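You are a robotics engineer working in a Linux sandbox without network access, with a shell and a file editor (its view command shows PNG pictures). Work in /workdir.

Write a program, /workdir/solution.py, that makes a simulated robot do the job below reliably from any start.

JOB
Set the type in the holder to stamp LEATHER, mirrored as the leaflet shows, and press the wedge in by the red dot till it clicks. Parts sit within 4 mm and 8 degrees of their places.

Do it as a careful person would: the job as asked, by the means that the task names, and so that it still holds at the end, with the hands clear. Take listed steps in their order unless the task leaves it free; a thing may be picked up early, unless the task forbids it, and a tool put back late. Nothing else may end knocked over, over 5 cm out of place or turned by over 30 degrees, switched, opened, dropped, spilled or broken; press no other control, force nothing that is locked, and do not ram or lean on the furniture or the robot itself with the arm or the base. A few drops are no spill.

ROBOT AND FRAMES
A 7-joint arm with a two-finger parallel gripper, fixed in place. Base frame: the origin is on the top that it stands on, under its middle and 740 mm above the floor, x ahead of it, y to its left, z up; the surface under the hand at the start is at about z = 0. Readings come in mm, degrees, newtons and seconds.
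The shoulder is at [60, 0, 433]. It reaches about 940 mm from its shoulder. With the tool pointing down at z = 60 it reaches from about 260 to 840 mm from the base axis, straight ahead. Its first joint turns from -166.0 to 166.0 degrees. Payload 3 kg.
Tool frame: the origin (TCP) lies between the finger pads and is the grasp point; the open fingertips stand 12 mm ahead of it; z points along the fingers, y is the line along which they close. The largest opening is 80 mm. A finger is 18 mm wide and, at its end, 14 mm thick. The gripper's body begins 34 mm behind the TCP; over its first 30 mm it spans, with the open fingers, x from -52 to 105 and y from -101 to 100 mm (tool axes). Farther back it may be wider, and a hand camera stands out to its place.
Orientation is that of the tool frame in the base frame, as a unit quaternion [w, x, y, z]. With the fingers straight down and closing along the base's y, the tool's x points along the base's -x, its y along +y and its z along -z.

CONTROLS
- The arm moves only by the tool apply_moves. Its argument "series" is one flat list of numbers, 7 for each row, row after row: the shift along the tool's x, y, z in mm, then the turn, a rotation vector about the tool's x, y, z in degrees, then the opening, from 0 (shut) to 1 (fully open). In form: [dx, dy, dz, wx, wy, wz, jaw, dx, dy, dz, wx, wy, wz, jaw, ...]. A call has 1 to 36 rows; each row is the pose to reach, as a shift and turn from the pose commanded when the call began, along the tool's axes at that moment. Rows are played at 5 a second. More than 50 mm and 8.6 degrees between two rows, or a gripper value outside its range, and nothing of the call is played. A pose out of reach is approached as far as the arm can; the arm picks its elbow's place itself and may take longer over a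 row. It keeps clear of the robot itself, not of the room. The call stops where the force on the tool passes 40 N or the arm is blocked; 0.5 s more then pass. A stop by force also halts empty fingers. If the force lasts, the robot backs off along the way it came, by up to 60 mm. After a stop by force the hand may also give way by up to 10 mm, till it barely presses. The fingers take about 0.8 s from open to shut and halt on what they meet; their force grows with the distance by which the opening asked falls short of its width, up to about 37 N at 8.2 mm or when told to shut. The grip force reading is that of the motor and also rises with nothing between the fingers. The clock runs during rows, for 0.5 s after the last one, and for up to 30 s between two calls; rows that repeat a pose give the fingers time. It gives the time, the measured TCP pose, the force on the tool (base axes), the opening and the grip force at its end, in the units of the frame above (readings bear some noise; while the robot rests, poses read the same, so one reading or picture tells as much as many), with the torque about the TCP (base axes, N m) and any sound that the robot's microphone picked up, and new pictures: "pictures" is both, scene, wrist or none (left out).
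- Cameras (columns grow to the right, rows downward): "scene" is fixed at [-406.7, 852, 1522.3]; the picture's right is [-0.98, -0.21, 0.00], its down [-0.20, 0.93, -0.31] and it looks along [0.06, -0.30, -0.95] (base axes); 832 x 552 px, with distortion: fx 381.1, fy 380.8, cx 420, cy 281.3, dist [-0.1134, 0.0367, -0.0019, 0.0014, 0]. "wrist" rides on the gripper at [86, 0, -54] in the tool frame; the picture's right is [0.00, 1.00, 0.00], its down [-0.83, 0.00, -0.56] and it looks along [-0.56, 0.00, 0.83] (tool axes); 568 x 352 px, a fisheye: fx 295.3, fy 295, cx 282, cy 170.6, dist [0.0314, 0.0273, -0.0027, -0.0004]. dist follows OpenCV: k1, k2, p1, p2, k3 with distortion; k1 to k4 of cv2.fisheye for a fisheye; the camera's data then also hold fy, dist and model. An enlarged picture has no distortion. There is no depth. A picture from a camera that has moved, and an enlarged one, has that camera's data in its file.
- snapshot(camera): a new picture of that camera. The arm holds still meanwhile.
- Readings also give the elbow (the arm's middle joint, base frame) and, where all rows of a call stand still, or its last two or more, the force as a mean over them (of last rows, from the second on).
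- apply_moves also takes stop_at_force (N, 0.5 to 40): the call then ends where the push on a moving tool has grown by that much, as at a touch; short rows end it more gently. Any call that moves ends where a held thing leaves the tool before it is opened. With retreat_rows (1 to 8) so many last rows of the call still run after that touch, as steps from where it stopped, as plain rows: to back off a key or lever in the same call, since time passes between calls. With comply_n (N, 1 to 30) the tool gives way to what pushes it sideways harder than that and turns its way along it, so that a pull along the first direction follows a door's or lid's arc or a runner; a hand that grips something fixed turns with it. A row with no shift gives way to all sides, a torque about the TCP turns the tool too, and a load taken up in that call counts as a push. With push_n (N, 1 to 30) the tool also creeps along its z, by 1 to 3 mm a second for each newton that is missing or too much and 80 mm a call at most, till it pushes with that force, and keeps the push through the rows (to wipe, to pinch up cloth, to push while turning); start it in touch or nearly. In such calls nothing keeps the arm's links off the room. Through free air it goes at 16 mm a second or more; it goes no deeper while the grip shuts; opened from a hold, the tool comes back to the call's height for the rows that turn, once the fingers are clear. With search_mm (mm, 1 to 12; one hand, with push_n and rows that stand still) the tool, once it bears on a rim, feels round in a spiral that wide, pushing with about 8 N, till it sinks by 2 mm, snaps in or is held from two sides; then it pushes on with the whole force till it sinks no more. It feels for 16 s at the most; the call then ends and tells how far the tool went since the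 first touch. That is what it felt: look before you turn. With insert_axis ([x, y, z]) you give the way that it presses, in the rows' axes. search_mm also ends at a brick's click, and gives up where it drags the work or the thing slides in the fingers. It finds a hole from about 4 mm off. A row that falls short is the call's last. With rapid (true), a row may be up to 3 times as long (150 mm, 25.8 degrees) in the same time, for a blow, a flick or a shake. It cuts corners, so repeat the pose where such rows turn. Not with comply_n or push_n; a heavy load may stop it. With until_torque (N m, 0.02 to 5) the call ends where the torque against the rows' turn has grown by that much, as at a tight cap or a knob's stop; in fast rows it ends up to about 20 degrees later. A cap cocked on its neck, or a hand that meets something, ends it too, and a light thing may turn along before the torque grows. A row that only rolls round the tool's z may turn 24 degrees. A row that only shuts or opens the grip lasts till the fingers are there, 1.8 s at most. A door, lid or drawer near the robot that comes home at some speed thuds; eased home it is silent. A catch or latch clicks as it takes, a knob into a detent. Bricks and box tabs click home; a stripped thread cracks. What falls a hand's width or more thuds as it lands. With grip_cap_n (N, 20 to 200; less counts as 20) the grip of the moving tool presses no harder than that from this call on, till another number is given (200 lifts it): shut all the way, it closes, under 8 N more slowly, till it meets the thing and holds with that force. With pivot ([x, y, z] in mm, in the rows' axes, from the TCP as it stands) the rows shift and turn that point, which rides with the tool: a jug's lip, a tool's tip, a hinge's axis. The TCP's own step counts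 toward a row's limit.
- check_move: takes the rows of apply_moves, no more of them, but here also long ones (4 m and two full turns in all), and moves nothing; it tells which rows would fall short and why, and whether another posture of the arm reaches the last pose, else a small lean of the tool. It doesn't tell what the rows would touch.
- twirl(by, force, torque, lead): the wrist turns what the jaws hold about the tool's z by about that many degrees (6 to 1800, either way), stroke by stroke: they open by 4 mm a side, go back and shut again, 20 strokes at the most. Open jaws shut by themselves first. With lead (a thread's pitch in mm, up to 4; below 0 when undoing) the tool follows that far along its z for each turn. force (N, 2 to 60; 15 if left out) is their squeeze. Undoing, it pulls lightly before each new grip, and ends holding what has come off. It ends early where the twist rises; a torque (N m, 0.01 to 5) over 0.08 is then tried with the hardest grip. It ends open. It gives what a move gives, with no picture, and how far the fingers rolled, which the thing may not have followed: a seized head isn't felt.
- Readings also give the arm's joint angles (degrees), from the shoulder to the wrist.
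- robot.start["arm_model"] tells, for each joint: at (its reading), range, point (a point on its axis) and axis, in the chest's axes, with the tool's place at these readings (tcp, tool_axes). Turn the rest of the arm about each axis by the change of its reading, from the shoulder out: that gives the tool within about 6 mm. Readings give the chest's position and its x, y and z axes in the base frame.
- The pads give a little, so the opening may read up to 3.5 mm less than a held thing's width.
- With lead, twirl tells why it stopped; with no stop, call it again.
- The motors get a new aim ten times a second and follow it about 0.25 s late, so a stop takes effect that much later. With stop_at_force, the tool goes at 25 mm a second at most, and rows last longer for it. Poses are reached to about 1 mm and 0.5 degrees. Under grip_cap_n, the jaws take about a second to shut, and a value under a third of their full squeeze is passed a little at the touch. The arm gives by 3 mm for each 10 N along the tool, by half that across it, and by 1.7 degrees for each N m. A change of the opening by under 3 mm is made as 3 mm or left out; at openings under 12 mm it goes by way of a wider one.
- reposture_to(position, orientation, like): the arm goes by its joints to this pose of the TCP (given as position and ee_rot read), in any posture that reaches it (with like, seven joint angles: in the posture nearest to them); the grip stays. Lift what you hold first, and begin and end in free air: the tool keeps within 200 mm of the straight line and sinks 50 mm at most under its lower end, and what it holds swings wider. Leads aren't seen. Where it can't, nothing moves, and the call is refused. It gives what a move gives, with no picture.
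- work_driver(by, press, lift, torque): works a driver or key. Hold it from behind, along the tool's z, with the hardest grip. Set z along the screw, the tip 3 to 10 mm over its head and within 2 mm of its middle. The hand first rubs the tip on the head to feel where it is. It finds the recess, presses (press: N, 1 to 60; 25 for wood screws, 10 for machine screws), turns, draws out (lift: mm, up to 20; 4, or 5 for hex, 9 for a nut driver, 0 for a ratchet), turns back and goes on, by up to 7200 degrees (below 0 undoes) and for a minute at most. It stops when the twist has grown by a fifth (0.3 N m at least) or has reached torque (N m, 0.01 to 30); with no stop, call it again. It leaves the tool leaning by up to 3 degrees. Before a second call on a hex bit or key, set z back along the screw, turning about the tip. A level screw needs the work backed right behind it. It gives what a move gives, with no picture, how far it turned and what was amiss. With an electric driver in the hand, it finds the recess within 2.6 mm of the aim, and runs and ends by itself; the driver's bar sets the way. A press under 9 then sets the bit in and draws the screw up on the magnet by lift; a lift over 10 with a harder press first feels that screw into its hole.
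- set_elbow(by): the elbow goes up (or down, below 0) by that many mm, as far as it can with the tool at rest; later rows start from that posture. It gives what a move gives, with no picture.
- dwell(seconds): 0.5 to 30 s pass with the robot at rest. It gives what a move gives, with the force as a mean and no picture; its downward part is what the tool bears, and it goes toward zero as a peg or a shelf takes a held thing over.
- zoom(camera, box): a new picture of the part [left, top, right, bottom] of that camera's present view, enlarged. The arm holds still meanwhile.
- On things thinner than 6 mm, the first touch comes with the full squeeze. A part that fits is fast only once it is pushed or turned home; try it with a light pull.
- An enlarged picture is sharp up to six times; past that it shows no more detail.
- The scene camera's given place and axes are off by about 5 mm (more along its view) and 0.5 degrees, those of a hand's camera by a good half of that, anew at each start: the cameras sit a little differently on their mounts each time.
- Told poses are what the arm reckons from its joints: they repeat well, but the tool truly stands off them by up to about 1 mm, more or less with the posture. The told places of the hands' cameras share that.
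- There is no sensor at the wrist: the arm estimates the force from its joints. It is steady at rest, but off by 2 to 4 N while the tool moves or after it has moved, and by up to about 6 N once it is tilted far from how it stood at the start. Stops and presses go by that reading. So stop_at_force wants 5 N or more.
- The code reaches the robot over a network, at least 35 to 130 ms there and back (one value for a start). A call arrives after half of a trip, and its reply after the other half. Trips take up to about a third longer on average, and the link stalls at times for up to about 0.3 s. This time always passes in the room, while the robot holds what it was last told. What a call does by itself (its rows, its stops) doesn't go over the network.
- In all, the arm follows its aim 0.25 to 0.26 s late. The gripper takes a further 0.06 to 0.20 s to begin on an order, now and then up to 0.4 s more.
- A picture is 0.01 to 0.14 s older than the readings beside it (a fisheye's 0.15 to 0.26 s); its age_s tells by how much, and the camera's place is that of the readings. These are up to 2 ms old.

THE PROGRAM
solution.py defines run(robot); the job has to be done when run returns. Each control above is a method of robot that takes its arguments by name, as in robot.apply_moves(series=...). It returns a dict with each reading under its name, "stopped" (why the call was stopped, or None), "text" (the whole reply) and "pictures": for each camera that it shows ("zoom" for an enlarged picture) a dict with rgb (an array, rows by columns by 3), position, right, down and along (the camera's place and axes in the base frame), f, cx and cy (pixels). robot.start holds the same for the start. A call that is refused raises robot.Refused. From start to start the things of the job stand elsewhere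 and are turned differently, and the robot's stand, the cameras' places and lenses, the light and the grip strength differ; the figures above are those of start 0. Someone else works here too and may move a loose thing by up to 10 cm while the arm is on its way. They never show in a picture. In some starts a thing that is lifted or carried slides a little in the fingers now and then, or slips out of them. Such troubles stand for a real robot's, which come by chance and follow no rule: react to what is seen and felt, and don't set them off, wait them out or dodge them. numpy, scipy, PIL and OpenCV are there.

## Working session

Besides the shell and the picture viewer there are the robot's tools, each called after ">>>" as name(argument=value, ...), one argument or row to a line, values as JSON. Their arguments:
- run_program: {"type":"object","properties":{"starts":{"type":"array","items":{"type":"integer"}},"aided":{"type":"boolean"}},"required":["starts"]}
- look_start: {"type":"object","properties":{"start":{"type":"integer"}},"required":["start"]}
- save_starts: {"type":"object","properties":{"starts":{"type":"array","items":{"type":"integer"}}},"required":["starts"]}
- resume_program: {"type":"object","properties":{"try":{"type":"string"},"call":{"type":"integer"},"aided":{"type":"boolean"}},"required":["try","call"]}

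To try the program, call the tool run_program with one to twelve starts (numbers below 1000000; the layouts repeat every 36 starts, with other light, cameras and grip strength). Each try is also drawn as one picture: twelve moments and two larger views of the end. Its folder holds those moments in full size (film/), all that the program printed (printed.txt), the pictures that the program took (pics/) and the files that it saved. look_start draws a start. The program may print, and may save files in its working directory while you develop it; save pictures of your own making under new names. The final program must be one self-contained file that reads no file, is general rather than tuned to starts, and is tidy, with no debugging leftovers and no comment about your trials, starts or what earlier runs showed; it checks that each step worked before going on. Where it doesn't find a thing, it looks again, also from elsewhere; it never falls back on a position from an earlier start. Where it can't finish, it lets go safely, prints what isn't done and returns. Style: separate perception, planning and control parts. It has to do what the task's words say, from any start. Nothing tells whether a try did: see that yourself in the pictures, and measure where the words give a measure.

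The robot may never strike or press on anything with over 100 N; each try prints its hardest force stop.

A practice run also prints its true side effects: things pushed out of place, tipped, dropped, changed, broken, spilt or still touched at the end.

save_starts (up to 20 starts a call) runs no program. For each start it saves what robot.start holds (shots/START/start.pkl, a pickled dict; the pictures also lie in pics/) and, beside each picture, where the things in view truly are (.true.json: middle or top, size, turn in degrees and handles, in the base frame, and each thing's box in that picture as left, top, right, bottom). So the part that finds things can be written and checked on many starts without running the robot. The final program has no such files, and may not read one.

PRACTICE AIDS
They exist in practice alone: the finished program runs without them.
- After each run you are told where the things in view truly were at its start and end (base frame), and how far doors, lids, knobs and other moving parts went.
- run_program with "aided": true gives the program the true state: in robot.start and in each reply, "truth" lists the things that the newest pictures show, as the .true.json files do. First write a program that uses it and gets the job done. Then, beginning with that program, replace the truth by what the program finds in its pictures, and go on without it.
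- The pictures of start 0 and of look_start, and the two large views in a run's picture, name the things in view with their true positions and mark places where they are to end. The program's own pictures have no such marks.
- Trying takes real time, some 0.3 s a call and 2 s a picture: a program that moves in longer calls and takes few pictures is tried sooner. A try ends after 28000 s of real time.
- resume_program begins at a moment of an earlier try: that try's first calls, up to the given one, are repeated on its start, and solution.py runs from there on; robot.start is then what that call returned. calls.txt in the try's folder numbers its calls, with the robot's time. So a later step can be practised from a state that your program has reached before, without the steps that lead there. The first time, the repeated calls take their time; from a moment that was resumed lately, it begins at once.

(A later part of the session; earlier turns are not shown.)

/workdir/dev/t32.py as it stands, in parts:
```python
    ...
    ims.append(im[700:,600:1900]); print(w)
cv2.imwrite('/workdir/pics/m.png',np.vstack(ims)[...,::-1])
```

>>> run_program(
  starts=[147,148,149,150,151,152,153,154,155,156,157,158],
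)

```text
start 147: the program ran to its end; ended at 726 s after 451 calls; force stops 0; side effects: none; picture: runs/038_start147/film.png
truly, at the start (base frame, mm): letter l type middle [184.0, 418.0, 12.0], turned -44.0 degrees; letter e type middle [337.0, 284.0, 12.0], turned 73.0 degrees; letter a type middle [611.0, 299.0, 12.0], turned -70.0 degrees; letter t type middle [386.0, 330.0, 12.0], turned 135.0 degrees; letter h type middle [815.0, 134.0, 12.0], turned 154.0 degrees; letter e type middle [507.0, 135.0, 12.0], turned -160.0 degrees; letter r type middle [229.0, 326.0, 12.0], turned -15.0 degrees; locking wedge middle [791.0, 315.0, 8.0], turned 143.0 degrees; letter f type middle [225.0, 225.0, 12.0], turned -3.0 degrees; letter p type middle [655.0, 295.0, 12.0], turned 5.0 degrees; letter k type middle [725.0, 225.0, 12.0], turned -6.0 degrees
truly, at the end (base frame, mm): letter l type middle [528.0, 245.0, 36.0], turned 0.0 degrees; letter e type middle [515.0, 245.0, 36.0], turned 0.0 degrees; letter a type middle [500.0, 245.0, 36.0], turned 0.0 degrees; letter t type middle [485.0, 245.0, 36.0], turned 0.0 degrees; letter h type middle [470.0, 245.0, 36.0], turned 180.0 degrees; letter e type middle [455.0, 245.0, 36.0], turned 0.0 degrees; letter r type middle [441.0, 245.0, 36.0], turned 0.0 degrees; locking wedge middle [424.0, 245.0, 35.0], turned -180.0 degrees; letter p type middle [655.0, 295.0, 12.0], turned 5.0 degrees; stamp leaflet middle [606.0, 505.0, 133.0], turned 11.0 degrees; letter f type middle [225.0, 225.0, 12.0], turned -3.0 degrees; letter k type middle [725.0, 225.0, 12.0], turned -6.0 degrees
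Trying again: the part slipped out of the fingers.
Trying again: the part slipped out of the fingers.
Trying again: the part slipped out of the fingers.
Done: the line is set for LEATHER, mirrored, and the wedge has clicked.

start 148: the program ran to its end; ended at 971 s after 575 calls; force stops 0; side effects: none; picture: runs/038_start148/film.png
truly, at the start (base frame, mm): letter l type middle [283.0, 300.0, 12.0], turned 38.0 degrees; letter e type middle [322.0, 391.0, 12.0], turned 160.0 degrees; letter a type middle [617.0, 280.0, 12.0], turned -87.0 degrees; letter t type middle [456.0, 355.0, 12.0], turned 171.0 degrees; letter h type middle [740.0, 37.0, 12.0], turned -162.0 degrees; letter e type middle [558.0, 46.0, 12.0], turned 8.0 degrees; letter r type middle [163.0, 344.0, 12.0], turned -20.0 degrees; locking wedge middle [691.0, 135.0, 8.0], turned 105.0 degrees; stamp leaflet middle [587.0, 527.0, 133.0], turned -11.0 degrees; letter p type middle [655.0, 295.0, 12.0], turned 5.0 degrees; letter f type middle [225.0, 225.0, 12.0], turned -3.0 degrees; letter k type middle [725.0, 225.0, 12.0], turned -6.0 degrees
truly, at the end (base frame, mm): letter l type middle [528.0, 245.0, 36.0], turned 0.0 degrees; letter e type middle [455.0, 245.0, 36.0], turned 0.0 degrees; letter a type middle [500.0, 245.0, 36.0], turned 0.0 degrees; letter t type middle [485.0, 245.0, 36.0], turned 0.0 degrees; letter h type middle [470.0, 245.0, 36.0], turned -180.0 degrees; letter e type middle [515.0, 245.0, 36.0], turned 0.0 degrees; letter r type middle [441.0, 245.0, 36.0], turned 0.0 degrees; locking wedge middle [424.0, 245.0, 35.0], turned 0.0 degrees; letter p type middle [655.0, 295.0, 12.0], turned 5.0 degrees; stamp leaflet middle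 [587.0, 527.0, 133.0], turned -11.0 degrees; letter k type middle [725.0, 225.0, 12.0], turned -6.0 degrees; letter f type middle [225.0, 225.0, 12.0], turned -3.0 degrees
Trying again: the part slipped out of the fingers.
Trying again: the part slipped out of the fingers.
Trying again: the part slipped out of the fingers.
Trying again: the part slipped out of the fingers.
Trying again: the part slipped out of the fingers.
Trying again: the part slipped out of the fingers.
Trying again: the wedge did not go into the channel.
Done: the line is set for LEATHER, mirrored, and the wedge has clicked.

start 149: the program ran to its end; ended at 623 s after 391 calls; force stops 0; side effects: none; picture: runs/038_start149/film.png
truly, at the start (base frame, mm): letter l type middle [166.0, 383.0, 12.0], turned 22.0 degrees; letter e type middle [282.0, 301.0, 12.0], turned 151.0 degrees; letter a type middle [833.0, 257.0, 12.0], turned -25.0 degrees; letter t type middle [270.0, 130.0, 12.0], turned 153.0 degrees; letter h type middle [720.0, 316.0, 12.0], turned 152.0 degrees; letter e type middle [640.0, 157.0, 12.0], turned 5.0 degrees; letter r type middle [232.0, 275.0, 12.0], turned -140.0 degrees; locking wedge middle [763.0, 332.0, 8.0], turned 84.0 degrees; stamp leaflet middle [440.0, 472.0, 133.0], turned -3.0 degrees; letter f type middle [225.0, 225.0, 12.0], turned -3.0 degrees; letter p type middle [655.0, 295.0, 12.0], turned 5.0 degrees
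truly, at the end (base frame, mm): letter l type middle [528.0, 245.0, 36.0], turned 0.0 degrees; letter e type middle [515.0, 245.0, 36.0], turned 0.0 degrees; letter a type middle [500.0, 245.0, 36.0], turned 0.0 degrees; letter t type middle [485.0, 245.0, 36.0], turned 0.0 degrees; letter h type middle [470.0, 245.0, 36.0], turned 0.0 degrees; letter e type middle [455.0, 245.0, 36.0], turned 0.0 degrees; letter r type middle [441.0, 245.0, 36.0], turned 0.0 degrees; locking wedge middle [424.0, 245.0, 35.0], turned 0.0 degrees; stamp leaflet middle [440.0, 472.0, 133.0], turned -3.0 degrees; letter p type middle [655.0, 295.0, 12.0], turned 5.0 degrees; letter k type middle [725.0, 225.0, 12.0], turned -6.0 degrees; letter f type middle [225.0, 225.0, 12.0], turned -3.0 degrees
Trying again: the L is no longer where it was.
Trying again: the way to the A is no longer free.
Trying again: the part slipped out of the fingers.
Trying again: the part slipped out of the fingers.
Done: the line is set for LEATHER, mirrored, and the wedge has clicked.

start 150: the program ran to its end; ended at 411 s after 283 calls; force stops 0; side effects: none; picture: runs/038_start150/film.png
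truly, at the start (base frame, mm): letter l type middle [428.0, 75.0, 12.0], turned 100.0 degrees; letter e type middle [408.0, -58.0, 12.0], turned 163.0 degrees; letter a type middle [655.0, -315.0, 12.0], turned 114.0 degrees; letter t type middle [345.0, -108.0, 12.0], turned -9.0 degrees; letter h type middle [711.0, -315.0, 12.0], turned -103.0 degrees; letter e type middle [449.0, -242.0, 12.0], turned -12.0 degrees; letter r type middle [345.0, 83.0, 12.0], turned -78.0 degrees; locking wedge middle [705.0, -203.0, 8.0], turned -108.0 degrees; letter f type middle [318.0, 0.0, 12.0], turned -48.0 degrees; stamp leaflet middle [775.0, -57.0, 133.0], turned -38.0 degrees; letter p type middle [672.0, -254.0, 12.0], turned -40.0 degrees
truly, at the end (base frame, mm): letter l type middle [547.0, -200.0, 36.0], turned -45.0 degrees; letter e type middle [538.0, -191.0, 36.0], turned -45.0 degrees; letter a type middle [527.0, -180.0, 36.0], turned -45.0 degrees; letter t type middle [516.0, -169.0, 36.0], turned -45.0 degrees; letter h type middle [505.0, -159.0, 36.0], turned -45.0 degrees; letter e type middle [495.0, -148.0, 36.0], turned -45.0 degrees; letter r type middle [485.0, -138.0, 36.0], turned -45.0 degrees; locking wedge middle [473.0, -126.0, 35.0], turned 135.0 degrees; letter p type middle [672.0, -254.0, 12.0], turned -40.0 degrees; stamp leaflet middle [775.0, -57.0, 133.0], turned -38.0 degrees; letter k type middle [672.0, -353.0, 12.0], turned -51.0 degrees; letter f type middle [318.0, 0.0, 12.0], turned -48.0 degrees
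Done: the line is set for LEATHER, mirrored, and the wedge has clicked.

start 151: the program ran to its end; ended at 900 s after 516 calls; force stops 0; side effects: none; picture: runs/038_start151/film.png
truly, at the start (base frame, mm): letter l type middle [256.0, 82.0, 12.0], turned 62.0 degrees; letter e type middle [399.0, -76.0, 12.0], turned -77.0 degrees; letter a type middle [787.0, -296.0, 12.0], turned 115.0 degrees; letter t type middle [469.0, 61.0, 12.0], turned 55.0 degrees; letter h type middle [513.0, -500.0, 12.0], turned -173.0 degrees; letter e type middle [658.0, -202.0, 12.0], turned -161.0 degrees; letter r type middle [340.0, 37.0, 12.0], turned -131.0 degrees; locking wedge middle [592.0, -345.0, 8.0], turned -126.0 degrees; stamp leaflet middle [685.0, 66.0, 133.0], turned -47.0 degrees; letter f type middle [318.0, 0.0, 12.0], turned -48.0 degrees; letter p type middle [672.0, -254.0, 12.0], turned -40.0 degrees
truly, at the end (base frame, mm): letter l type middle [547.0, -200.0, 36.0], turned -45.0 degrees; letter e type middle [495.0, -148.0, 36.0], turned -45.0 degrees; letter a type middle [527.0, -180.0, 36.0], turned -45.0 degrees; letter t type middle [516.0, -169.0, 36.0], turned -45.0 degrees; letter h type middle [505.0, -159.0, 36.0], turned 135.0 degrees; letter e type middle [538.0, -191.0, 36.0], turned -45.0 degrees; letter r type middle [485.0, -138.0, 36.0], turned -45.0 degrees; locking wedge middle [473.0, -126.0, 35.0], turned -45.0 degrees; letter p type middle [672.0, -254.0, 12.0], turned -40.0 degrees; stamp leaflet middle [685.0, 66.0, 133.0], turned -47.0 degrees; letter k type middle [672.0, -353.0, 12.0], turned -51.0 degrees; letter f type middle [318.0, 0.0, 12.0], turned -48.0 degrees
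Trying again: the part slipped out of the fingers.
Trying again: the part slipped out of the fingers.
Trying again: the part slipped out of the fingers.
Done: the line is set for LEATHER, mirrored, and the wedge has clicked.

start 152: the program ran to its end; ended at 432 s after 294 calls; force stops 0; side effects: none; picture: runs/038_start152/film.png
truly, at the start (base frame, mm): letter l type middle [464.0, 14.0, 12.0], turned -165.0 degrees; letter e type middle [437.0, -42.0, 12.0], turned 60.0 degrees; letter a type middle [695.0, -307.0, 12.0], turned 41.0 degrees; letter t type middle [412.0, -185.0, 12.0], turned -87.0 degrees; letter h type middle [604.0, -470.0, 12.0], turned -49.0 degrees; letter e type middle [665.0, -199.0, 12.0], turned 136.0 degrees; letter r type middle [260.0, 110.0, 12.0], turned 37.0 degrees; locking wedge middle [666.0, -466.0, 8.0], turned -77.0 degrees; stamp leaflet middle [633.0, 86.0, 133.0], turned -31.0 degrees; letter f type middle [318.0, 0.0, 12.0], turned -48.0 degrees
truly, at the end (base frame, mm): letter l type middle [547.0, -200.0, 36.0], turned -45.0 degrees; letter e type middle [495.0, -148.0, 36.0], turned -45.0 degrees; letter a type middle [527.0, -180.0, 36.0], turned -45.0 degrees; letter t type middle [516.0, -170.0, 36.0], turned -45.0 degrees; letter h type middle [505.0, -159.0, 36.0], turned -45.0 degrees; letter e type middle [537.0, -191.0, 36.0], turned -45.0 degrees; letter r type middle [485.0, -139.0, 36.0], turned -45.0 degrees; locking wedge middle [473.0, -126.0, 35.0], turned -45.0 degrees; letter p type middle [672.0, -255.0, 12.0], turned -40.0 degrees; stamp leaflet middle [633.0, 86.0, 133.0], turned -31.0 degrees; letter f type middle [318.0, 0.0, 12.0], turned -48.0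 degrees; letter k type middle [672.0, -354.0, 12.0], turned -51.0 degrees
Trying again: the L does not lie as it did.
Trying again: the E is no longer where it was.
Done: the line is set for LEATHER, mirrored, and the wedge has clicked.

start 153: the program ran to its end; ended at 476 s after 314 calls; force stops 0; side effects: none; picture: runs/038_start153/film.png
truly, at the start (base frame, mm): letter l type middle [362.0, 63.0, 12.0], turned 130.0 degrees; letter e type middle [461.0, -69.0, 12.0], turned 133.0 degrees; letter a type middle [609.0, -456.0, 12.0], turned 78.0 degrees; letter t type middle [370.0, 6.0, 12.0], turned -55.0 degrees; letter h type middle [727.0, -478.0, 12.0], turned -25.0 degrees; letter e type middle [652.0, -212.0, 12.0], turned -101.0 degrees; letter r type middle [340.0, 114.0, 12.0], turned 148.0 degrees; locking wedge middle [751.0, -330.0, 8.0], turned -73.0 degrees; letter k type middle [601.0, -353.0, 12.0], turned -51.0 degrees
truly, at the end (base frame, mm): letter l type middle [476.0, -200.0, 36.0], turned -45.0 degrees; letter e type middle [467.0, -191.0, 36.0], turned -45.0 degrees; letter a type middle [456.0, -180.0, 36.0], turned -45.0 degrees; letter t type middle [445.0, -170.0, 36.0], turned -45.0 degrees; letter h type middle [435.0, -159.0, 36.0], turned -45.0 degrees; letter e type middle [424.0, -149.0, 36.0], turned -45.0 degrees; letter r type middle [414.0, -138.0, 36.0], turned -45.0 degrees; locking wedge middle [402.0, -126.0, 35.0], turned -46.0 degrees; letter p type middle [601.0, -254.0, 12.0], turned -40.0 degrees; stamp leaflet middle [717.0, -51.0, 133.0], turned -54.0 degrees; letter k type middle [601.0, -353.0, 12.0], turned -51.0 degrees; letter f type middle [247.0, 0.0, 12.0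], turned -48.0 degrees
Done: the line is set for LEATHER, mirrored, and the wedge has clicked.

start 154: the program ran to its end; ended at 462 s after 298 calls; force stops 0; side effects: none; picture: runs/038_start154/film.png
truly, at the start (base frame, mm): letter l type middle [228.0, 239.0, 12.0], turned 57.0 degrees; letter e type middle [330.0, 282.0, 12.0], turned -153.0 degrees; letter a type middle [675.0, 254.0, 12.0], turned 142.0 degrees; letter t type middle [282.0, 190.0, 12.0], turned 171.0 degrees; letter h type middle [642.0, 141.0, 12.0], turned 96.0 degrees; letter e type middle [546.0, 124.0, 12.0], turned 110.0 degrees; letter r type middle [146.0, 323.0, 12.0], turned -39.0 degrees; locking wedge middle [759.0, 252.0, 8.0], turned -57.0 degrees; stamp leaflet middle [448.0, 445.0, 133.0], turned 10.0 degrees; letter f type middle [175.0, 175.0, 12.0], turned -3.0 degrees
truly, at the end (base frame, mm): letter l type middle [478.0, 195.0, 36.0], turned 0.0 degrees; letter e type middle [465.0, 195.0, 36.0], turned 0.0 degrees; letter a type middle [450.0, 195.0, 36.0], turned 0.0 degrees; letter t type middle [435.0, 195.0, 36.0], turned 0.0 degrees; letter h type middle [420.0, 195.0, 36.0], turned 180.0 degrees; letter e type middle [405.0, 195.0, 36.0], turned 0.0 degrees; letter r type middle [391.0, 195.0, 36.0], turned 0.0 degrees; locking wedge middle [374.0, 195.0, 35.0], turned 0.0 degrees; stamp leaflet middle [448.0, 445.0, 133.0], turned 10.0 degrees; letter p type middle [605.0, 245.0, 12.0], turned 5.0 degrees; letter f type middle [175.0, 175.0, 12.0], turned -3.0 degrees; letter k type middle [675.0, 175.0, 12.0], turned -6.0 degrees
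Done: the line is set for LEATHER, mirrored, and the wedge has clicked.

start 155: the program ran to its end; ended at 500 s after 316 calls; force stops 0; side effects: none; picture: runs/038_start155/film.png
truly, at the start (base frame, mm): letter e type middle [299.0, -201.0, 12.0], turned 75.0 degrees; letter a type middle [650.0, -183.0, 12.0], turned 100.0 degrees; letter t type middle [365.0, -244.0, 12.0], turned -35.0 degrees; letter h type middle [683.0, -338.0, 12.0], turned -76.0 degrees; letter e type middle [574.0, -396.0, 12.0], turned -165.0 degrees; letter r type middle [181.0, -282.0, 12.0], turned 105.0 degrees; locking wedge middle [710.0, -116.0, 8.0], turned -119.0 degrees; stamp leaflet middle [478.0, 68.0, 133.0], turned 9.0 degrees; letter p type middle [655.0, -105.0, 12.0], turned 5.0 degrees
truly, at the end (base frame, mm): letter l type middle [528.0, -155.0, 36.0], turned 0.0 degrees; letter e type middle [515.0, -155.0, 36.0], turned 0.0 degrees; letter a type middle [500.0, -155.0, 36.0], turned 0.0 degrees; letter t type middle [485.0, -155.0, 36.0], turned 0.0 degrees; letter h type middle [470.0, -155.0, 36.0], turned 0.0 degrees; letter e type middle [455.0, -155.0, 36.0], turned 0.0 degrees; letter r type middle [440.0, -155.0, 36.0], turned 0.0 degrees; locking wedge middle [424.0, -155.0, 35.0], turned 0.0 degrees; stamp leaflet middle [478.0, 68.0, 133.0], turned 9.0 degrees; letter p type middle [655.0, -105.0, 12.0], turned 5.0 degrees; letter k type middle [725.0, -175.0, 12.0], turned -6.0 degrees; letter f type middle [225.0, -175.0, 12.0], turned -3.0 degrees
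Trying again: the E was not gripped as planned.
Trying again: the part slipped out of the fingers.
Done: the line is set for LEATHER, mirrored, and the wedge has clicked.

start 156: the program ran to its end; ended at 507 s after 311 calls; force stops 0; side effects: none; picture: runs/038_start156/film.png
truly, at the start (base frame, mm): letter l type middle [370.0, 76.0, 12.0], turned -136.0 degrees; letter e type middle [444.0, 16.0, 12.0], turned 135.0 degrees; letter a type middle [747.0, -269.0, 12.0], turned -92.0 degrees; letter t type middle [370.0, 13.0, 12.0], turned -139.0 degrees; letter h type middle [790.0, -400.0, 12.0], turned 177.0 degrees; letter e type middle [639.0, -270.0, 12.0], turned -129.0 degrees; letter r type middle [283.0, -18.0, 12.0], turned 105.0 degrees; locking wedge middle [813.0, -306.0, 8.0], turned -152.0 degrees; stamp leaflet middle [725.0, 15.0, 133.0], turned -33.0 degrees; letter f type middle [318.0, 0.0, 12.0], turned -48.0 degrees
truly, at the end (base frame, mm): letter l type middle [547.0, -200.0, 36.0], turned -45.0 degrees; letter e type middle [538.0, -191.0, 36.0], turned -45.0 degrees; letter a type middle [527.0, -180.0, 36.0], turned -45.0 degrees; letter t type middle [516.0, -169.0, 36.0], turned -45.0 degrees; letter h type middle [505.0, -159.0, 36.0], turned 135.0 degrees; letter e type middle [495.0, -148.0, 36.0], turned -45.0 degrees; letter r type middle [485.0, -138.0, 36.0], turned -45.0 degrees; locking wedge middle [473.0, -126.0, 35.0], turned 135.0 degrees; letter p type middle [672.0, -254.0, 12.0], turned -40.0 degrees; stamp leaflet middle [725.0, 15.0, 133.0], turned -33.0 degrees; letter f type middle [318.0, 0.0, 12.0], turned -48.0 degrees; letter k type middle [672.0, -353.0, 12.0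], turned -51.0 degrees
Done: the line is set for LEATHER, mirrored, and the wedge has clicked.

start 157: the program ran to its end; ended at 975 s after 637 calls; force stops 0; side effects: none; picture: runs/038_start157/film.png
truly, at the start (base frame, mm): letter l type middle [162.0, -285.0, 12.0], turned 102.0 degrees; letter e type middle [148.0, -196.0, 12.0], turned 54.0 degrees; letter a type middle [489.0, -589.0, 12.0], turned -94.0 degrees; letter t type middle [214.0, -264.0, 12.0], turned 180.0 degrees; letter h type middle [422.0, -737.0, 12.0], turned 60.0 degrees; letter e type middle [487.0, -529.0, 12.0], turned 78.0 degrees; letter r type middle [19.0, -241.0, 12.0], turned -2.0 degrees; locking wedge middle [565.0, -407.0, 8.0], turned 146.0 degrees; letter f type middle [106.0, -212.0, 12.0], turned -48.0 degrees; letter p type middle [460.0, -467.0, 12.0], turned -40.0 degrees; letter k type middle [460.0, -566.0, 12.0], turned -51.0 degrees
truly, at the end (base frame, mm): letter l type middle [335.0, -412.0, 36.0], turned -45.0 degrees; letter e type middle [283.0, -360.0, 36.0], turned -45.0 degrees; letter a type middle [315.0, -392.0, 36.0], turned -45.0 degrees; letter t type middle [304.0, -381.0, 36.0], turned -45.0 degrees; letter h type middle [293.0, -371.0, 36.0], turned 135.0 degrees; letter e type middle [326.0, -403.0, 36.0], turned -45.0 degrees; letter r type middle [273.0, -351.0, 36.0], turned -45.0 degrees; locking wedge middle [261.0, -338.0, 35.0], turned 136.0 degrees; letter p type middle [460.0, -467.0, 12.0], turned -40.0 degrees; stamp leaflet middle [395.0, -138.0, 133.0], turned -50.0 degrees; letter k type middle [459.0, -567.0, 12.0], turned -57.0 degrees; letter f type middle [106.0, -212.0, 12.0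], turned -48.0 degrees
Trying again: the way to the A is no longer free.
Trying again: the part slipped out of the fingers.
Trying again: the part slipped out of the fingers.
Trying again: the part slipped out of the fingers.
Trying again: the wedge did not go into the channel.
Trying again: the wedge did not go into the channel.
Trying again: the wedge met something over the channel.
Trying again: the part slipped out of the fingers.
Trying again: the R is no longer where it was.
Done: the line is set for LEATHER, mirrored, and the wedge has clicked.

start 158: the program ran to its end; ended at 411 s after 270 calls; force stops 0; side effects: none; picture: runs/038_start158/film.png
truly, at the start (base frame, mm): letter l type middle [391.0, 43.0, 12.0], turned 167.0 degrees; letter e type middle [349.0, -134.0, 12.0], turned -33.0 degrees; letter a type middle [709.0, -333.0, 12.0], turned -146.0 degrees; letter t type middle [371.0, -45.0, 12.0], turned 15.0 degrees; letter h type middle [651.0, -468.0, 12.0], turned 67.0 degrees; letter e type middle [413.0, -367.0, 12.0], turned -93.0 degrees; letter r type middle [243.0, 48.0, 12.0], turned 3.0 degrees; locking wedge middle [596.0, -325.0, 8.0], turned 11.0 degrees; letter f type middle [318.0, 0.0, 12.0], turned -48.0 degrees; stamp leaflet middle [766.0, -2.0, 133.0], turned -51.0 degrees
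truly, at the end (base frame, mm): letter l type middle [547.0, -200.0, 36.0], turned -45.0 degrees; letter e type middle [537.0, -191.0, 36.0], turned -45.0 degrees; letter a type middle [527.0, -180.0, 36.0], turned -45.0 degrees; letter t type middle [516.0, -169.0, 36.0], turned -45.0 degrees; letter h type middle [506.0, -158.0, 36.0], turned 135.0 degrees; letter e type middle [495.0, -148.0, 36.0], turned -45.0 degrees; letter r type middle [485.0, -138.0, 36.0], turned -45.0 degrees; locking wedge middle [473.0, -126.0, 35.0], turned -45.0 degrees; letter p type middle [672.0, -254.0, 12.0], turned -40.0 degrees; stamp leaflet middle [766.0, -2.0, 133.0], turned -51.0 degrees; letter f type middle [318.0, 0.0, 12.0], turned -48.0 degrees; letter k type middle [672.0, -353.0, 12.0], turned -51.0 degrees
Trying again: the L is no longer where it was.
Done: the line is set for LEATHER, mirrored, and the wedge has clicked.
```

```bash
cd /workdir && grep -n "TAP\|pickle\|open(" solution.py; md5sum solution.py
```

```text
134:WEDGE_TAPER = 6.0
230:        return np.r_[foot, box_corners(low + (0, 0, WEDGE_TAPER), high)]
ba544fbbee37f79acc512e9a1520dc1f  solution.py
```

>>> run_program(
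  starts=[159,160,161,162,163,164,165,166,167,168,169,170],
)

```text
start 159: the program ran to its end; ended at 472 s after 309 calls; force stops 0; side effects: none; picture: runs/039_start159/film.png
truly, at the start (base frame, mm): letter l type middle [240.0, -144.0, 12.0], turned 94.0 degrees; letter e type middle [300.0, -63.0, 12.0], turned -17.0 degrees; letter a type middle [654.0, -168.0, 12.0], turned 178.0 degrees; letter t type middle [314.0, -104.0, 12.0], turned 140.0 degrees; letter h type middle [840.0, -265.0, 12.0], turned 86.0 degrees; letter e type middle [609.0, -211.0, 12.0], turned -105.0 degrees; letter r type middle [169.0, -273.0, 12.0], turned -49.0 degrees; locking wedge middle [642.0, 28.0, 8.0], turned 119.0 degrees; stamp leaflet middle [392.0, 102.0, 133.0], turned -1.0 degrees; letter p type middle [655.0, -105.0, 12.0], turned 5.0 degrees; letter k type middle [725.0, -175.0, 12.0], turned -6.0 degrees; letter f type middle [225.0, -175.0, 12.0], turned -3.0 degrees
truly, at the end (base frame, mm): letter l type middle [528.0, -155.0, 36.0], turned 0.0 degrees; letter e type middle [455.0, -155.0, 36.0], turned 0.0 degrees; letter a type middle [500.0, -155.0, 36.0], turned 0.0 degrees; letter t type middle [485.0, -155.0, 36.0], turned 0.0 degrees; letter h type middle [470.0, -155.0, 36.0], turned 0.0 degrees; letter e type middle [515.0, -155.0, 36.0], turned 0.0 degrees; letter r type middle [441.0, -155.0, 36.0], turned 0.0 degrees; locking wedge middle [424.0, -155.0, 35.0], turned 0.0 degrees; letter p type middle [655.0, -105.0, 12.0], turned 5.0 degrees; stamp leaflet middle [392.0, 102.0, 133.0], turned -1.0 degrees; letter f type middle [225.0, -175.0, 12.0], turned -3.0 degrees; letter k type middle [725.0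, -175.0, 12.0], turned -6.0 degrees
Done: the line is set for LEATHER, mirrored, and the wedge has clicked.

start 160: the program ran to its end; ended at 803 s after 495 calls; force stops 0; side effects: none; picture: runs/039_start160/film.png
truly, at the start (base frame, mm): letter l type middle [24.0, 371.0, 12.0], turned 18.0 degrees; letter e type middle [188.0, 284.0, 12.0], turned -18.0 degrees; letter a type middle [626.0, 249.0, 12.0], turned 146.0 degrees; letter t type middle [158.0, 144.0, 12.0], turned 103.0 degrees; letter h type middle [745.0, 234.0, 12.0], turned 60.0 degrees; letter e type middle [486.0, 190.0, 12.0], turned -65.0 degrees; letter r type middle [6.0, 306.0, 12.0], turned 119.0 degrees; locking wedge middle [697.0, 232.0, 8.0], turned -12.0 degrees; letter k type middle [575.0, 175.0, 12.0], turned -6.0 degrees; letter p type middle [505.0, 245.0, 12.0], turned 5.0 degrees
truly, at the end (base frame, mm): letter l type middle [378.0, 195.0, 36.0], turned 0.0 degrees; letter e type middle [305.0, 195.0, 36.0], turned 0.0 degrees; letter a type middle [350.0, 195.0, 36.0], turned 0.0 degrees; letter t type middle [335.0, 195.0, 36.0], turned 0.0 degrees; letter h type middle [320.0, 195.0, 36.0], turned 0.0 degrees; letter e type middle [365.0, 195.0, 36.0], turned 0.0 degrees; letter r type middle [291.0, 195.0, 36.0], turned 0.0 degrees; locking wedge middle [274.0, 195.0, 35.0], turned -2.0 degrees; letter p type middle [505.0, 245.0, 12.0], turned 5.0 degrees; stamp leaflet middle [305.0, 461.0, 133.0], turned 6.0 degrees; letter k type middle [575.0, 175.0, 12.0], turned -6.0 degrees
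Trying again: the part slipped out of the fingers.
Trying again: the part slipped out of the fingers.
Trying again: the part slipped out of the fingers.
Done: the line is set for LEATHER, mirrored, and the wedge has clicked.

start 161: the program ran to its end; ended at 1136 s after 702 calls; force stops 0; side effects: none; picture: runs/039_start161/film.png
truly, at the start (base frame, mm): letter l type middle [369.0, 1.0, 12.0], turned -154.0 degrees; letter e type middle [511.0, 26.0, 12.0], turned 174.0 degrees; letter a type middle [642.0, -223.0, 12.0], turned 49.0 degrees; letter t type middle [433.0, 28.0, 12.0], turned -94.0 degrees; letter h type middle [650.0, -461.0, 12.0], turned -141.0 degrees; letter e type middle [554.0, -335.0, 12.0], turned -125.0 degrees; letter r type middle [277.0, 133.0, 12.0], turned -122.0 degrees; locking wedge middle [705.0, -507.0, 8.0], turned 17.0 degrees; stamp leaflet middle [723.0, 64.0, 133.0], turned -41.0 degrees; letter f type middle [318.0, 0.0, 12.0], turned -48.0 degrees
truly, at the end (base frame, mm): letter l type middle [547.0, -200.0, 36.0], turned -45.0 degrees; letter e type middle [537.0, -191.0, 36.0], turned -45.0 degrees; letter a type middle [527.0, -180.0, 36.0], turned -45.0 degrees; letter t type middle [516.0, -169.0, 36.0], turned -45.0 degrees; letter h type middle [505.0, -159.0, 36.0], turned -45.0 degrees; letter e type middle [495.0, -148.0, 36.0], turned -45.0 degrees; letter r type middle [485.0, -138.0, 36.0], turned -45.0 degrees; locking wedge middle [473.0, -126.0, 35.0], turned -45.0 degrees; letter p type middle [672.0, -254.0, 12.0], turned -40.0 degrees; stamp leaflet middle [723.0, 64.0, 133.0], turned -41.0 degrees; letter f type middle [318.0, 0.0, 12.0], turned -48.0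 degrees; letter k type middle [672.0, -353.0, 12.0], turned -51.0 degrees
Trying again: the part slipped out of the fingers.
Trying again: the unread type is no longer where it was.
Trying again: the part slipped out of the fingers.
Trying again: the part slipped out of the fingers.
Trying again: the part slipped out of the fingers.
Trying again: the part slipped out of the fingers.
Trying again: the part slipped out of the fingers.
Trying again: the part slipped out of the fingers.
Trying again: the part slipped out of the fingers.
Trying again: the part slipped out of the fingers.
Done: the line is set for LEATHER, mirrored, and the wedge has clicked.

start 162: the program ran to its end; ended at 458 s after 304 calls; force stops 0; side effects: none; picture: runs/039_start162/film.png
truly, at the start (base frame, mm): letter l type middle [291.0, -196.0, 12.0], turned 124.0 degrees; letter e type middle [290.0, -320.0, 12.0], turned -135.0 degrees; letter a type middle [194.0, -624.0, 12.0], turned -110.0 degrees; letter t type middle [52.0, -427.0, 12.0], turned 140.0 degrees; letter h type middle [207.0, -667.0, 12.0], turned -114.0 degrees; letter e type middle [25.0, -621.0, 12.0], turned 150.0 degrees; letter r type middle [226.0, -160.0, 12.0], turned 167.0 degrees; locking wedge middle [232.0, -810.0, 8.0], turned -117.0 degrees; stamp leaflet middle [522.0, -399.0, 133.0], turned -95.0 degrees; letter f type middle [225.0, -225.0, 12.0], turned -93.0 degrees
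truly, at the end (base frame, mm): letter l type middle [245.0, -528.0, 36.0], turned -90.0 degrees; letter e type middle [245.0, -515.0, 36.0], turned -90.0 degrees; letter a type middle [245.0, -500.0, 36.0], turned -90.0 degrees; letter t type middle [245.0, -485.0, 36.0], turned -90.0 degrees; letter h type middle [245.0, -470.0, 36.0], turned -90.0 degrees; letter e type middle [245.0, -455.0, 36.0], turned -90.0 degrees; letter r type middle [245.0, -441.0, 36.0], turned -90.0 degrees; locking wedge middle [245.0, -424.0, 35.0], turned -90.0 degrees; letter p type middle [295.0, -655.0, 12.0], turned -85.0 degrees; stamp leaflet middle [522.0, -399.0, 133.0], turned -95.0 degrees; letter f type middle [225.0, -225.0, 12.0], turned -93.0 degrees; letter k type middle [225.0, -725.0, 12.0], turned -96.0 degrees
Trying again: the part slipped out of the fingers.
Done: the line is set for LEATHER, mirrored, and the wedge has clicked.

start 163: the program ran to its end; ended at 450 s after 295 calls; force stops 0; side effects: none; picture: runs/039_start163/film.png
truly, at the start (base frame, mm): letter l type middle [317.0, -258.0, 12.0], turned 35.0 degrees; letter e type middle [219.0, -244.0, 12.0], turned 42.0 degrees; letter a type middle [263.0, -647.0, 12.0], turned -164.0 degrees; letter t type middle [122.0, -306.0, 12.0], turned 85.0 degrees; letter h type middle [202.0, -753.0, 12.0], turned -22.0 degrees; letter e type middle [68.0, -471.0, 12.0], turned 130.0 degrees; letter r type middle [297.0, -159.0, 12.0], turned 148.0 degrees; locking wedge middle [134.0, -792.0, 8.0], turned -118.0 degrees; stamp leaflet middle [487.0, -431.0, 133.0], turned -101.0 degrees; letter f type middle [225.0, -175.0, 12.0], turned -93.0 degrees
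truly, at the end (base frame, mm): letter l type middle [245.0, -478.0, 36.0], turned -90.0 degrees; letter e type middle [245.0, -465.0, 36.0], turned -90.0 degrees; letter a type middle [245.0, -450.0, 36.0], turned -90.0 degrees; letter t type middle [245.0, -435.0, 36.0], turned -90.0 degrees; letter h type middle [245.0, -420.0, 36.0], turned -90.0 degrees; letter e type middle [245.0, -405.0, 36.0], turned -90.0 degrees; letter r type middle [245.0, -391.0, 36.0], turned -90.0 degrees; locking wedge middle [245.0, -374.0, 35.0], turned -90.0 degrees; stamp leaflet middle [487.0, -431.0, 133.0], turned -101.0 degrees; letter p type middle [295.0, -605.0, 12.0], turned -85.0 degrees; letter f type middle [225.0, -175.0, 12.0], turned -93.0 degrees; letter k type middle [225.0, -675.0, 12.0], turned -96.0 degrees
Trying again: the L is no longer where it was.
Trying again: the part slipped out of the fingers.
Done: the line is set for LEATHER, mirrored, and the wedge has clicked.

start 164: the program ran to its end; ended at 525 s after 363 calls; force stops 0; side effects: none; picture: runs/039_start164/film.png
truly, at the start (base frame, mm): letter l type middle [328.0, -89.0, 12.0], turned -76.0 degrees; letter e type middle [337.0, -15.0, 12.0], turned -58.0 degrees; letter a type middle [690.0, -86.0, 12.0], turned -44.0 degrees; letter t type middle [279.0, -228.0, 12.0], turned -9.0 degrees; letter h type middle [717.0, -302.0, 12.0], turned 141.0 degrees; letter e type middle [652.0, -191.0, 12.0], turned -29.0 degrees; letter r type middle [55.0, -228.0, 12.0], turned 21.0 degrees; locking wedge middle [714.0, -224.0, 8.0], turned -6.0 degrees; letter f type middle [225.0, -175.0, 12.0], turned -3.0 degrees
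truly, at the end (base frame, mm): letter l type middle [528.0, -155.0, 36.0], turned 0.0 degrees; letter e type middle [455.0, -155.0, 36.0], turned 0.0 degrees; letter a type middle [500.0, -155.0, 36.0], turned 0.0 degrees; letter t type middle [485.0, -155.0, 36.0], turned 0.0 degrees; letter h type middle [470.0, -155.0, 36.0], turned -180.0 degrees; letter e type middle [515.0, -155.0, 36.0], turned 0.0 degrees; letter r type middle [441.0, -155.0, 36.0], turned 0.0 degrees; locking wedge middle [424.0, -155.0, 35.0], turned 0.0 degrees; letter p type middle [655.0, -105.0, 12.0], turned 5.0 degrees; stamp leaflet middle [586.0, 83.0, 133.0], turned 2.0 degrees; letter k type middle [725.0, -175.0, 12.0], turned -6.0 degrees; letter f type middle [225.0, -175.0, 12.0], turned -3.0 degrees
Trying again: the T was not gripped as planned.
Trying again: the wedge did not go into the channel.
Done: the line is set for LEATHER, mirrored, and the wedge has clicked.

start 165: the program ran to its end; ended at 437 s after 295 calls; force stops 0; side effects: none; picture: runs/039_start165/film.png
truly, at the start (base frame, mm): letter l type middle [151.0, -278.0, 12.0], turned -125.0 degrees; letter e type middle [194.0, -264.0, 12.0], turned -117.0 degrees; letter a type middle [526.0, -394.0, 12.0], turned -120.0 degrees; letter t type middle [139.0, -408.0, 12.0], turned 180.0 degrees; letter e type middle [491.0, -414.0, 12.0], turned -156.0 degrees; letter r type middle [23.0, -193.0, 12.0], turned -46.0 degrees; locking wedge middle [524.0, -525.0, 8.0], turned 19.0 degrees; letter f type middle [106.0, -212.0, 12.0], turned -48.0 degrees
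truly, at the end (base frame, mm): letter l type middle [335.0, -412.0, 36.0], turned -45.0 degrees; letter e type middle [283.0, -361.0, 36.0], turned -44.0 degrees; letter a type middle [315.0, -392.0, 36.0], turned -45.0 degrees; letter t type middle [304.0, -382.0, 36.0], turned -45.0 degrees; letter h type middle [293.0, -371.0, 36.0], turned -45.0 degrees; letter e type middle [326.0, -403.0, 36.0], turned -45.0 degrees; letter r type middle [273.0, -350.0, 36.0], turned -44.0 degrees; locking wedge middle [261.0, -338.0, 35.0], turned -45.0 degrees; letter p type middle [460.0, -467.0, 12.0], turned -40.0 degrees; stamp leaflet middle [464.0, -115.0, 133.0], turned -44.0 degrees; letter f type middle [106.0, -212.0, 12.0], turned -48.0 degrees; letter k type middle [460.0, -566.0, 12.0], turned -51.0 degrees
Trying again: the L is no longer where it was.
Done: the line is set for LEATHER, mirrored, and the wedge has clicked.

start 166: the program ran to its end; ended at 654 s after 453 calls; force stops 0; side effects: none; picture: runs/039_start166/film.png
truly, at the start (base frame, mm): letter l type middle [324.0, 65.0, 12.0], turned -159.0 degrees; letter e type middle [493.0, 26.0, 12.0], turned -153.0 degrees; letter a type middle [636.0, -168.0, 12.0], turned -174.0 degrees; letter t type middle [366.0, -54.0, 12.0], turned 117.0 degrees; letter h type middle [713.0, -502.0, 12.0], turned 59.0 degrees; letter e type middle [527.0, -407.0, 12.0], turned -10.0 degrees; letter r type middle [259.0, 121.0, 12.0], turned -120.0 degrees; locking wedge middle [754.0, -365.0, 8.0], turned -59.0 degrees; letter f type middle [318.0, 0.0, 12.0], turned -48.0 degrees; letter p type middle [672.0, -254.0, 12.0], turned -40.0 degrees; stamp leaflet middle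 [718.0, 34.0, 133.0], turned -44.0 degrees; letter k type middle [672.0, -353.0, 12.0], turned -51.0 degrees
truly, at the end (base frame, mm): letter l type middle [547.0, -200.0, 36.0], turned -45.0 degrees; letter e type middle [538.0, -191.0, 36.0], turned -45.0 degrees; letter a type middle [527.0, -180.0, 36.0], turned -45.0 degrees; letter t type middle [516.0, -170.0, 36.0], turned -45.0 degrees; letter h type middle [505.0, -159.0, 36.0], turned 135.0 degrees; letter e type middle [495.0, -149.0, 36.0], turned -45.0 degrees; letter r type middle [485.0, -138.0, 36.0], turned -45.0 degrees; locking wedge middle [473.0, -126.0, 35.0], turned -45.0 degrees; letter p type middle [672.0, -254.0, 12.0], turned -40.0 degrees; stamp leaflet middle [718.0, 34.0, 133.0], turned -44.0 degrees; letter k type middle [672.0, -353.0, 12.0], turned -51.0 degrees; letter f type middle [318.0, 0.0, 12.0], turned -48.0 degrees
Trying again: the E was not gripped as planned.
Trying again: the wedge did not go into the channel.
Trying again: the wedge did not go into the channel.
Trying again: the wedge met something over the channel.
Trying again: the wedge met something over the channel.
Done: the line is set for LEATHER, mirrored, and the wedge has clicked.

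start 167: the program ran to its end; ended at 636 s after 409 calls; force stops 0; side effects: none; picture: runs/039_start167/film.png
truly, at the start (base frame, mm): letter l type middle [432.0, 60.0, 12.0], turned 52.0 degrees; letter e type middle [372.0, 40.0, 12.0], turned -49.0 degrees; letter a type middle [654.0, -343.0, 12.0], turned 79.0 degrees; letter t type middle [485.0, 11.0, 12.0], turned -64.0 degrees; letter h type middle [690.0, -432.0, 12.0], turned 83.0 degrees; letter e type middle [377.0, -242.0, 12.0], turned 76.0 degrees; letter r type middle [262.0, 128.0, 12.0], turned 73.0 degrees; locking wedge middle [671.0, -300.0, 8.0], turned 79.0 degrees; stamp leaflet middle [679.0, 25.0, 133.0], turned -44.0 degrees; letter f type middle [247.0, 71.0, 12.0], turned -48.0 degrees
truly, at the end (base frame, mm): letter l type middle [476.0, -130.0, 36.0], turned -45.0 degrees; letter e type middle [467.0, -120.0, 36.0], turned -45.0 degrees; letter a type middle [456.0, -110.0, 36.0], turned -45.0 degrees; letter t type middle [445.0, -99.0, 36.0], turned -45.0 degrees; letter h type middle [435.0, -88.0, 36.0], turned 135.0 degrees; letter e type middle [424.0, -78.0, 36.0], turned -45.0 degrees; letter r type middle [414.0, -68.0, 36.0], turned -45.0 degrees; locking wedge middle [402.0, -56.0, 35.0], turned -45.0 degrees; letter p type middle [601.0, -184.0, 12.0], turned -40.0 degrees; stamp leaflet middle [679.0, 25.0, 133.0], turned -44.0 degrees; letter f type middle [247.0, 71.0, 12.0], turned -48.0 degrees; letter k type middle [601.0, -283.0, 12.0], turned -51.0 degrees
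Trying again: the part slipped out of the fingers.
Trying again: the part slipped out of the fingers.
Done: the line is set for LEATHER, mirrored, and the wedge has clicked.

start 168: the program ran to its end; ended at 462 s after 286 calls; force stops 1, the hardest at 40 N; side effects: none; picture: runs/039_start168/film.png
truly, at the start (base frame, mm): letter l type middle [293.0, -210.0, 12.0], turned -80.0 degrees; letter e type middle [264.0, -156.0, 12.0], turned -170.0 degrees; letter a type middle [260.0, -513.0, 12.0], turned -117.0 degrees; letter t type middle [142.0, -234.0, 12.0], turned 103.0 degrees; letter h type middle [226.0, -709.0, 12.0], turned -159.0 degrees; letter e type middle [33.0, -504.0, 12.0], turned 61.0 degrees; letter r type middle [270.0, -95.0, 12.0], turned 58.0 degrees; locking wedge middle [340.0, -621.0, 8.0], turned 147.0 degrees; letter k type middle [175.0, -625.0, 12.0], turned -96.0 degrees; letter p type middle [245.0, -555.0, 12.0], turned -85.0 degrees
truly, at the end (base frame, mm): letter l type middle [195.0, -428.0, 36.0], turned -90.0 degrees; letter e type middle [195.0, -355.0, 36.0], turned -90.0 degrees; letter a type middle [195.0, -400.0, 36.0], turned -90.0 degrees; letter t type middle [195.0, -385.0, 36.0], turned -90.0 degrees; letter h type middle [195.0, -370.0, 36.0], turned -90.0 degrees; letter e type middle [195.0, -415.0, 36.0], turned -90.0 degrees; letter r type middle [195.0, -341.0, 36.0], turned -90.0 degrees; locking wedge middle [195.0, -324.0, 35.0], turned -90.0 degrees; letter p type middle [245.0, -555.0, 12.0], turned -85.0 degrees; letter k type middle [175.0, -625.0, 12.0], turned -96.0 degrees; letter f type middle [175.0, -125.0, 12.0], turned -93.0 degrees; stamp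 leaflet middle [506.0, -434.0, 133.0], turned -91.0 degrees
Done: the line is set for LEATHER, mirrored, and the wedge has clicked.

start 169: the program ran to its end; ended at 537 s after 350 calls; force stops 1, the hardest at 40 N; side effects: none; picture: runs/039_start169/film.png
truly, at the start (base frame, mm): letter l type middle [448.0, 171.0, 12.0], turned 37.0 degrees; letter e type middle [284.0, 77.0, 12.0], turned -20.0 degrees; letter a type middle [212.0, -386.0, 12.0], turned 10.0 degrees; letter t type middle [331.0, -4.0, 12.0], turned 11.0 degrees; letter h type middle [167.0, -436.0, 12.0], turned -78.0 degrees; letter e type middle [140.0, -174.0, 12.0], turned -153.0 degrees; letter r type middle [191.0, 282.0, 12.0], turned 22.0 degrees; locking wedge middle [229.0, -456.0, 8.0], turned 23.0 degrees; stamp leaflet middle [514.0, -129.0, 133.0], turned -92.0 degrees; letter p type middle [295.0, -255.0, 12.0], turned -85.0 degrees; letter f type middle [225.0, 175.0, 12.0], turned -93.0 degrees
truly, at the end (base frame, mm): letter l type middle [245.0, -128.0, 36.0], turned -90.0 degrees; letter e type middle [245.0, -55.0, 36.0], turned -90.0 degrees; letter a type middle [245.0, -100.0, 36.0], turned -90.0 degrees; letter t type middle [245.0, -85.0, 36.0], turned -90.0 degrees; letter h type middle [245.0, -70.0, 36.0], turned -90.0 degrees; letter e type middle [245.0, -115.0, 36.0], turned -90.0 degrees; letter r type middle [245.0, -41.0, 36.0], turned -90.0 degrees; locking wedge middle [245.0, -24.0, 35.0], turned -90.0 degrees; letter p type middle [295.0, -255.0, 12.0], turned -85.0 degrees; stamp leaflet middle [514.0, -129.0, 133.0], turned -92.0 degrees; letter f type middle [225.0, 175.0, 12.0], turned -93.0 degrees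; letter k type middle [225.0, -325.0, 12.0], turned -96.0 degrees
Done: the line is set for LEATHER, mirrored, and the wedge has clicked.

start 170: the program ran to its end; ended at 547 s after 371 calls; force stops 0; side effects: none; picture: runs/039_start170/film.png
truly, at the start (base frame, mm): letter l type middle [356.0, 227.0, 12.0], turned 29.0 degrees; letter e type middle [481.0, 67.0, 12.0], turned -167.0 degrees; letter a type middle [516.0, -286.0, 12.0], turned 128.0 degrees; letter t type middle [191.0, 57.0, 12.0], turned -19.0 degrees; letter h type middle [694.0, -294.0, 12.0], turned 105.0 degrees; letter e type middle [461.0, -143.0, 12.0], turned -87.0 degrees; letter r type middle [253.0, 280.0, 12.0], turned -31.0 degrees; locking wedge middle [584.0, -314.0, 8.0], turned 2.0 degrees; stamp leaflet middle [599.0, 192.0, 133.0], turned -48.0 degrees; letter p type middle [530.0, -113.0, 12.0], turned -40.0 degrees; letter k type middle [530.0, -212.0, 12.0], turned -51.0 degrees
truly, at the end (base frame, mm): letter l type middle [405.0, -59.0, 36.0], turned -45.0 degrees; letter e type middle [396.0, -50.0, 36.0], turned -45.0 degrees; letter a type middle [386.0, -39.0, 36.0], turned -45.0 degrees; letter t type middle [375.0, -28.0, 36.0], turned -45.0 degrees; letter h type middle [364.0, -18.0, 36.0], turned 135.0 degrees; letter e type middle [354.0, -7.0, 36.0], turned -45.0 degrees; letter r type middle [344.0, 3.0, 36.0], turned -45.0 degrees; locking wedge middle [331.0, 15.0, 35.0], turned 135.0 degrees; letter p type middle [530.0, -113.0, 12.0], turned -40.0 degrees; letter k type middle [530.0, -212.0, 12.0], turned -51.0 degrees; letter f type middle [177.0, 141.0, 12.0], turned -48.0 degrees; stamp leaflet middle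 [599.0, 192.0, 133.0], turned -48.0 degrees
Trying again: the L was not gripped as planned.
Trying again: the part slipped out of the fingers.
Trying again: the part slipped out of the fingers.
Trying again: the part slipped out of the fingers.
Done: the line is set for LEATHER, mirrored, and the wedge has clicked.
```

```bash
cd /workdir && cat > dev/last.py <<'E'
import sys,glob,cv2,numpy as np
r,n=sys.argv[1],int(sys.argv[2]); skip=int(sys.argv[3]) if len(sys.argv)>3 else 0
fs=sorted(glob.glob(f'/workdir/runs/{r}/pics/*.png'),key=lambda f:int(f.split('/')[-1].split('_')[0]))
fs=fs[len(fs)-n-skip:len(fs)-skip]; S=300; ims=[]
for f in fs:
    im=cv2.imread(f); k=S/max(im.shape[:2]); im=cv2.resize(im,None,fx=k,fy=k,interpolation=cv2.INTER_AREA)
    c=np.zeros((S,S,3),np.uint8); c[:im.shape[0],:im.shape[1]]=im[:S,:S]
    cv2.putText(c,f.split('/')[-1][:-4],(4,16),0,.5,(0,255,255),1); ims.append(c)
while len(ims)%6: ims.append(ims[0]*0)
cv2.imwrite('/workdir/pics/m.png',np.vstack([np.hstack(ims[i:i+6]) for i in range(0,len(ims),6)]))
E
python3 dev/last.py 039_start166 36
```

```text
(no output)
```

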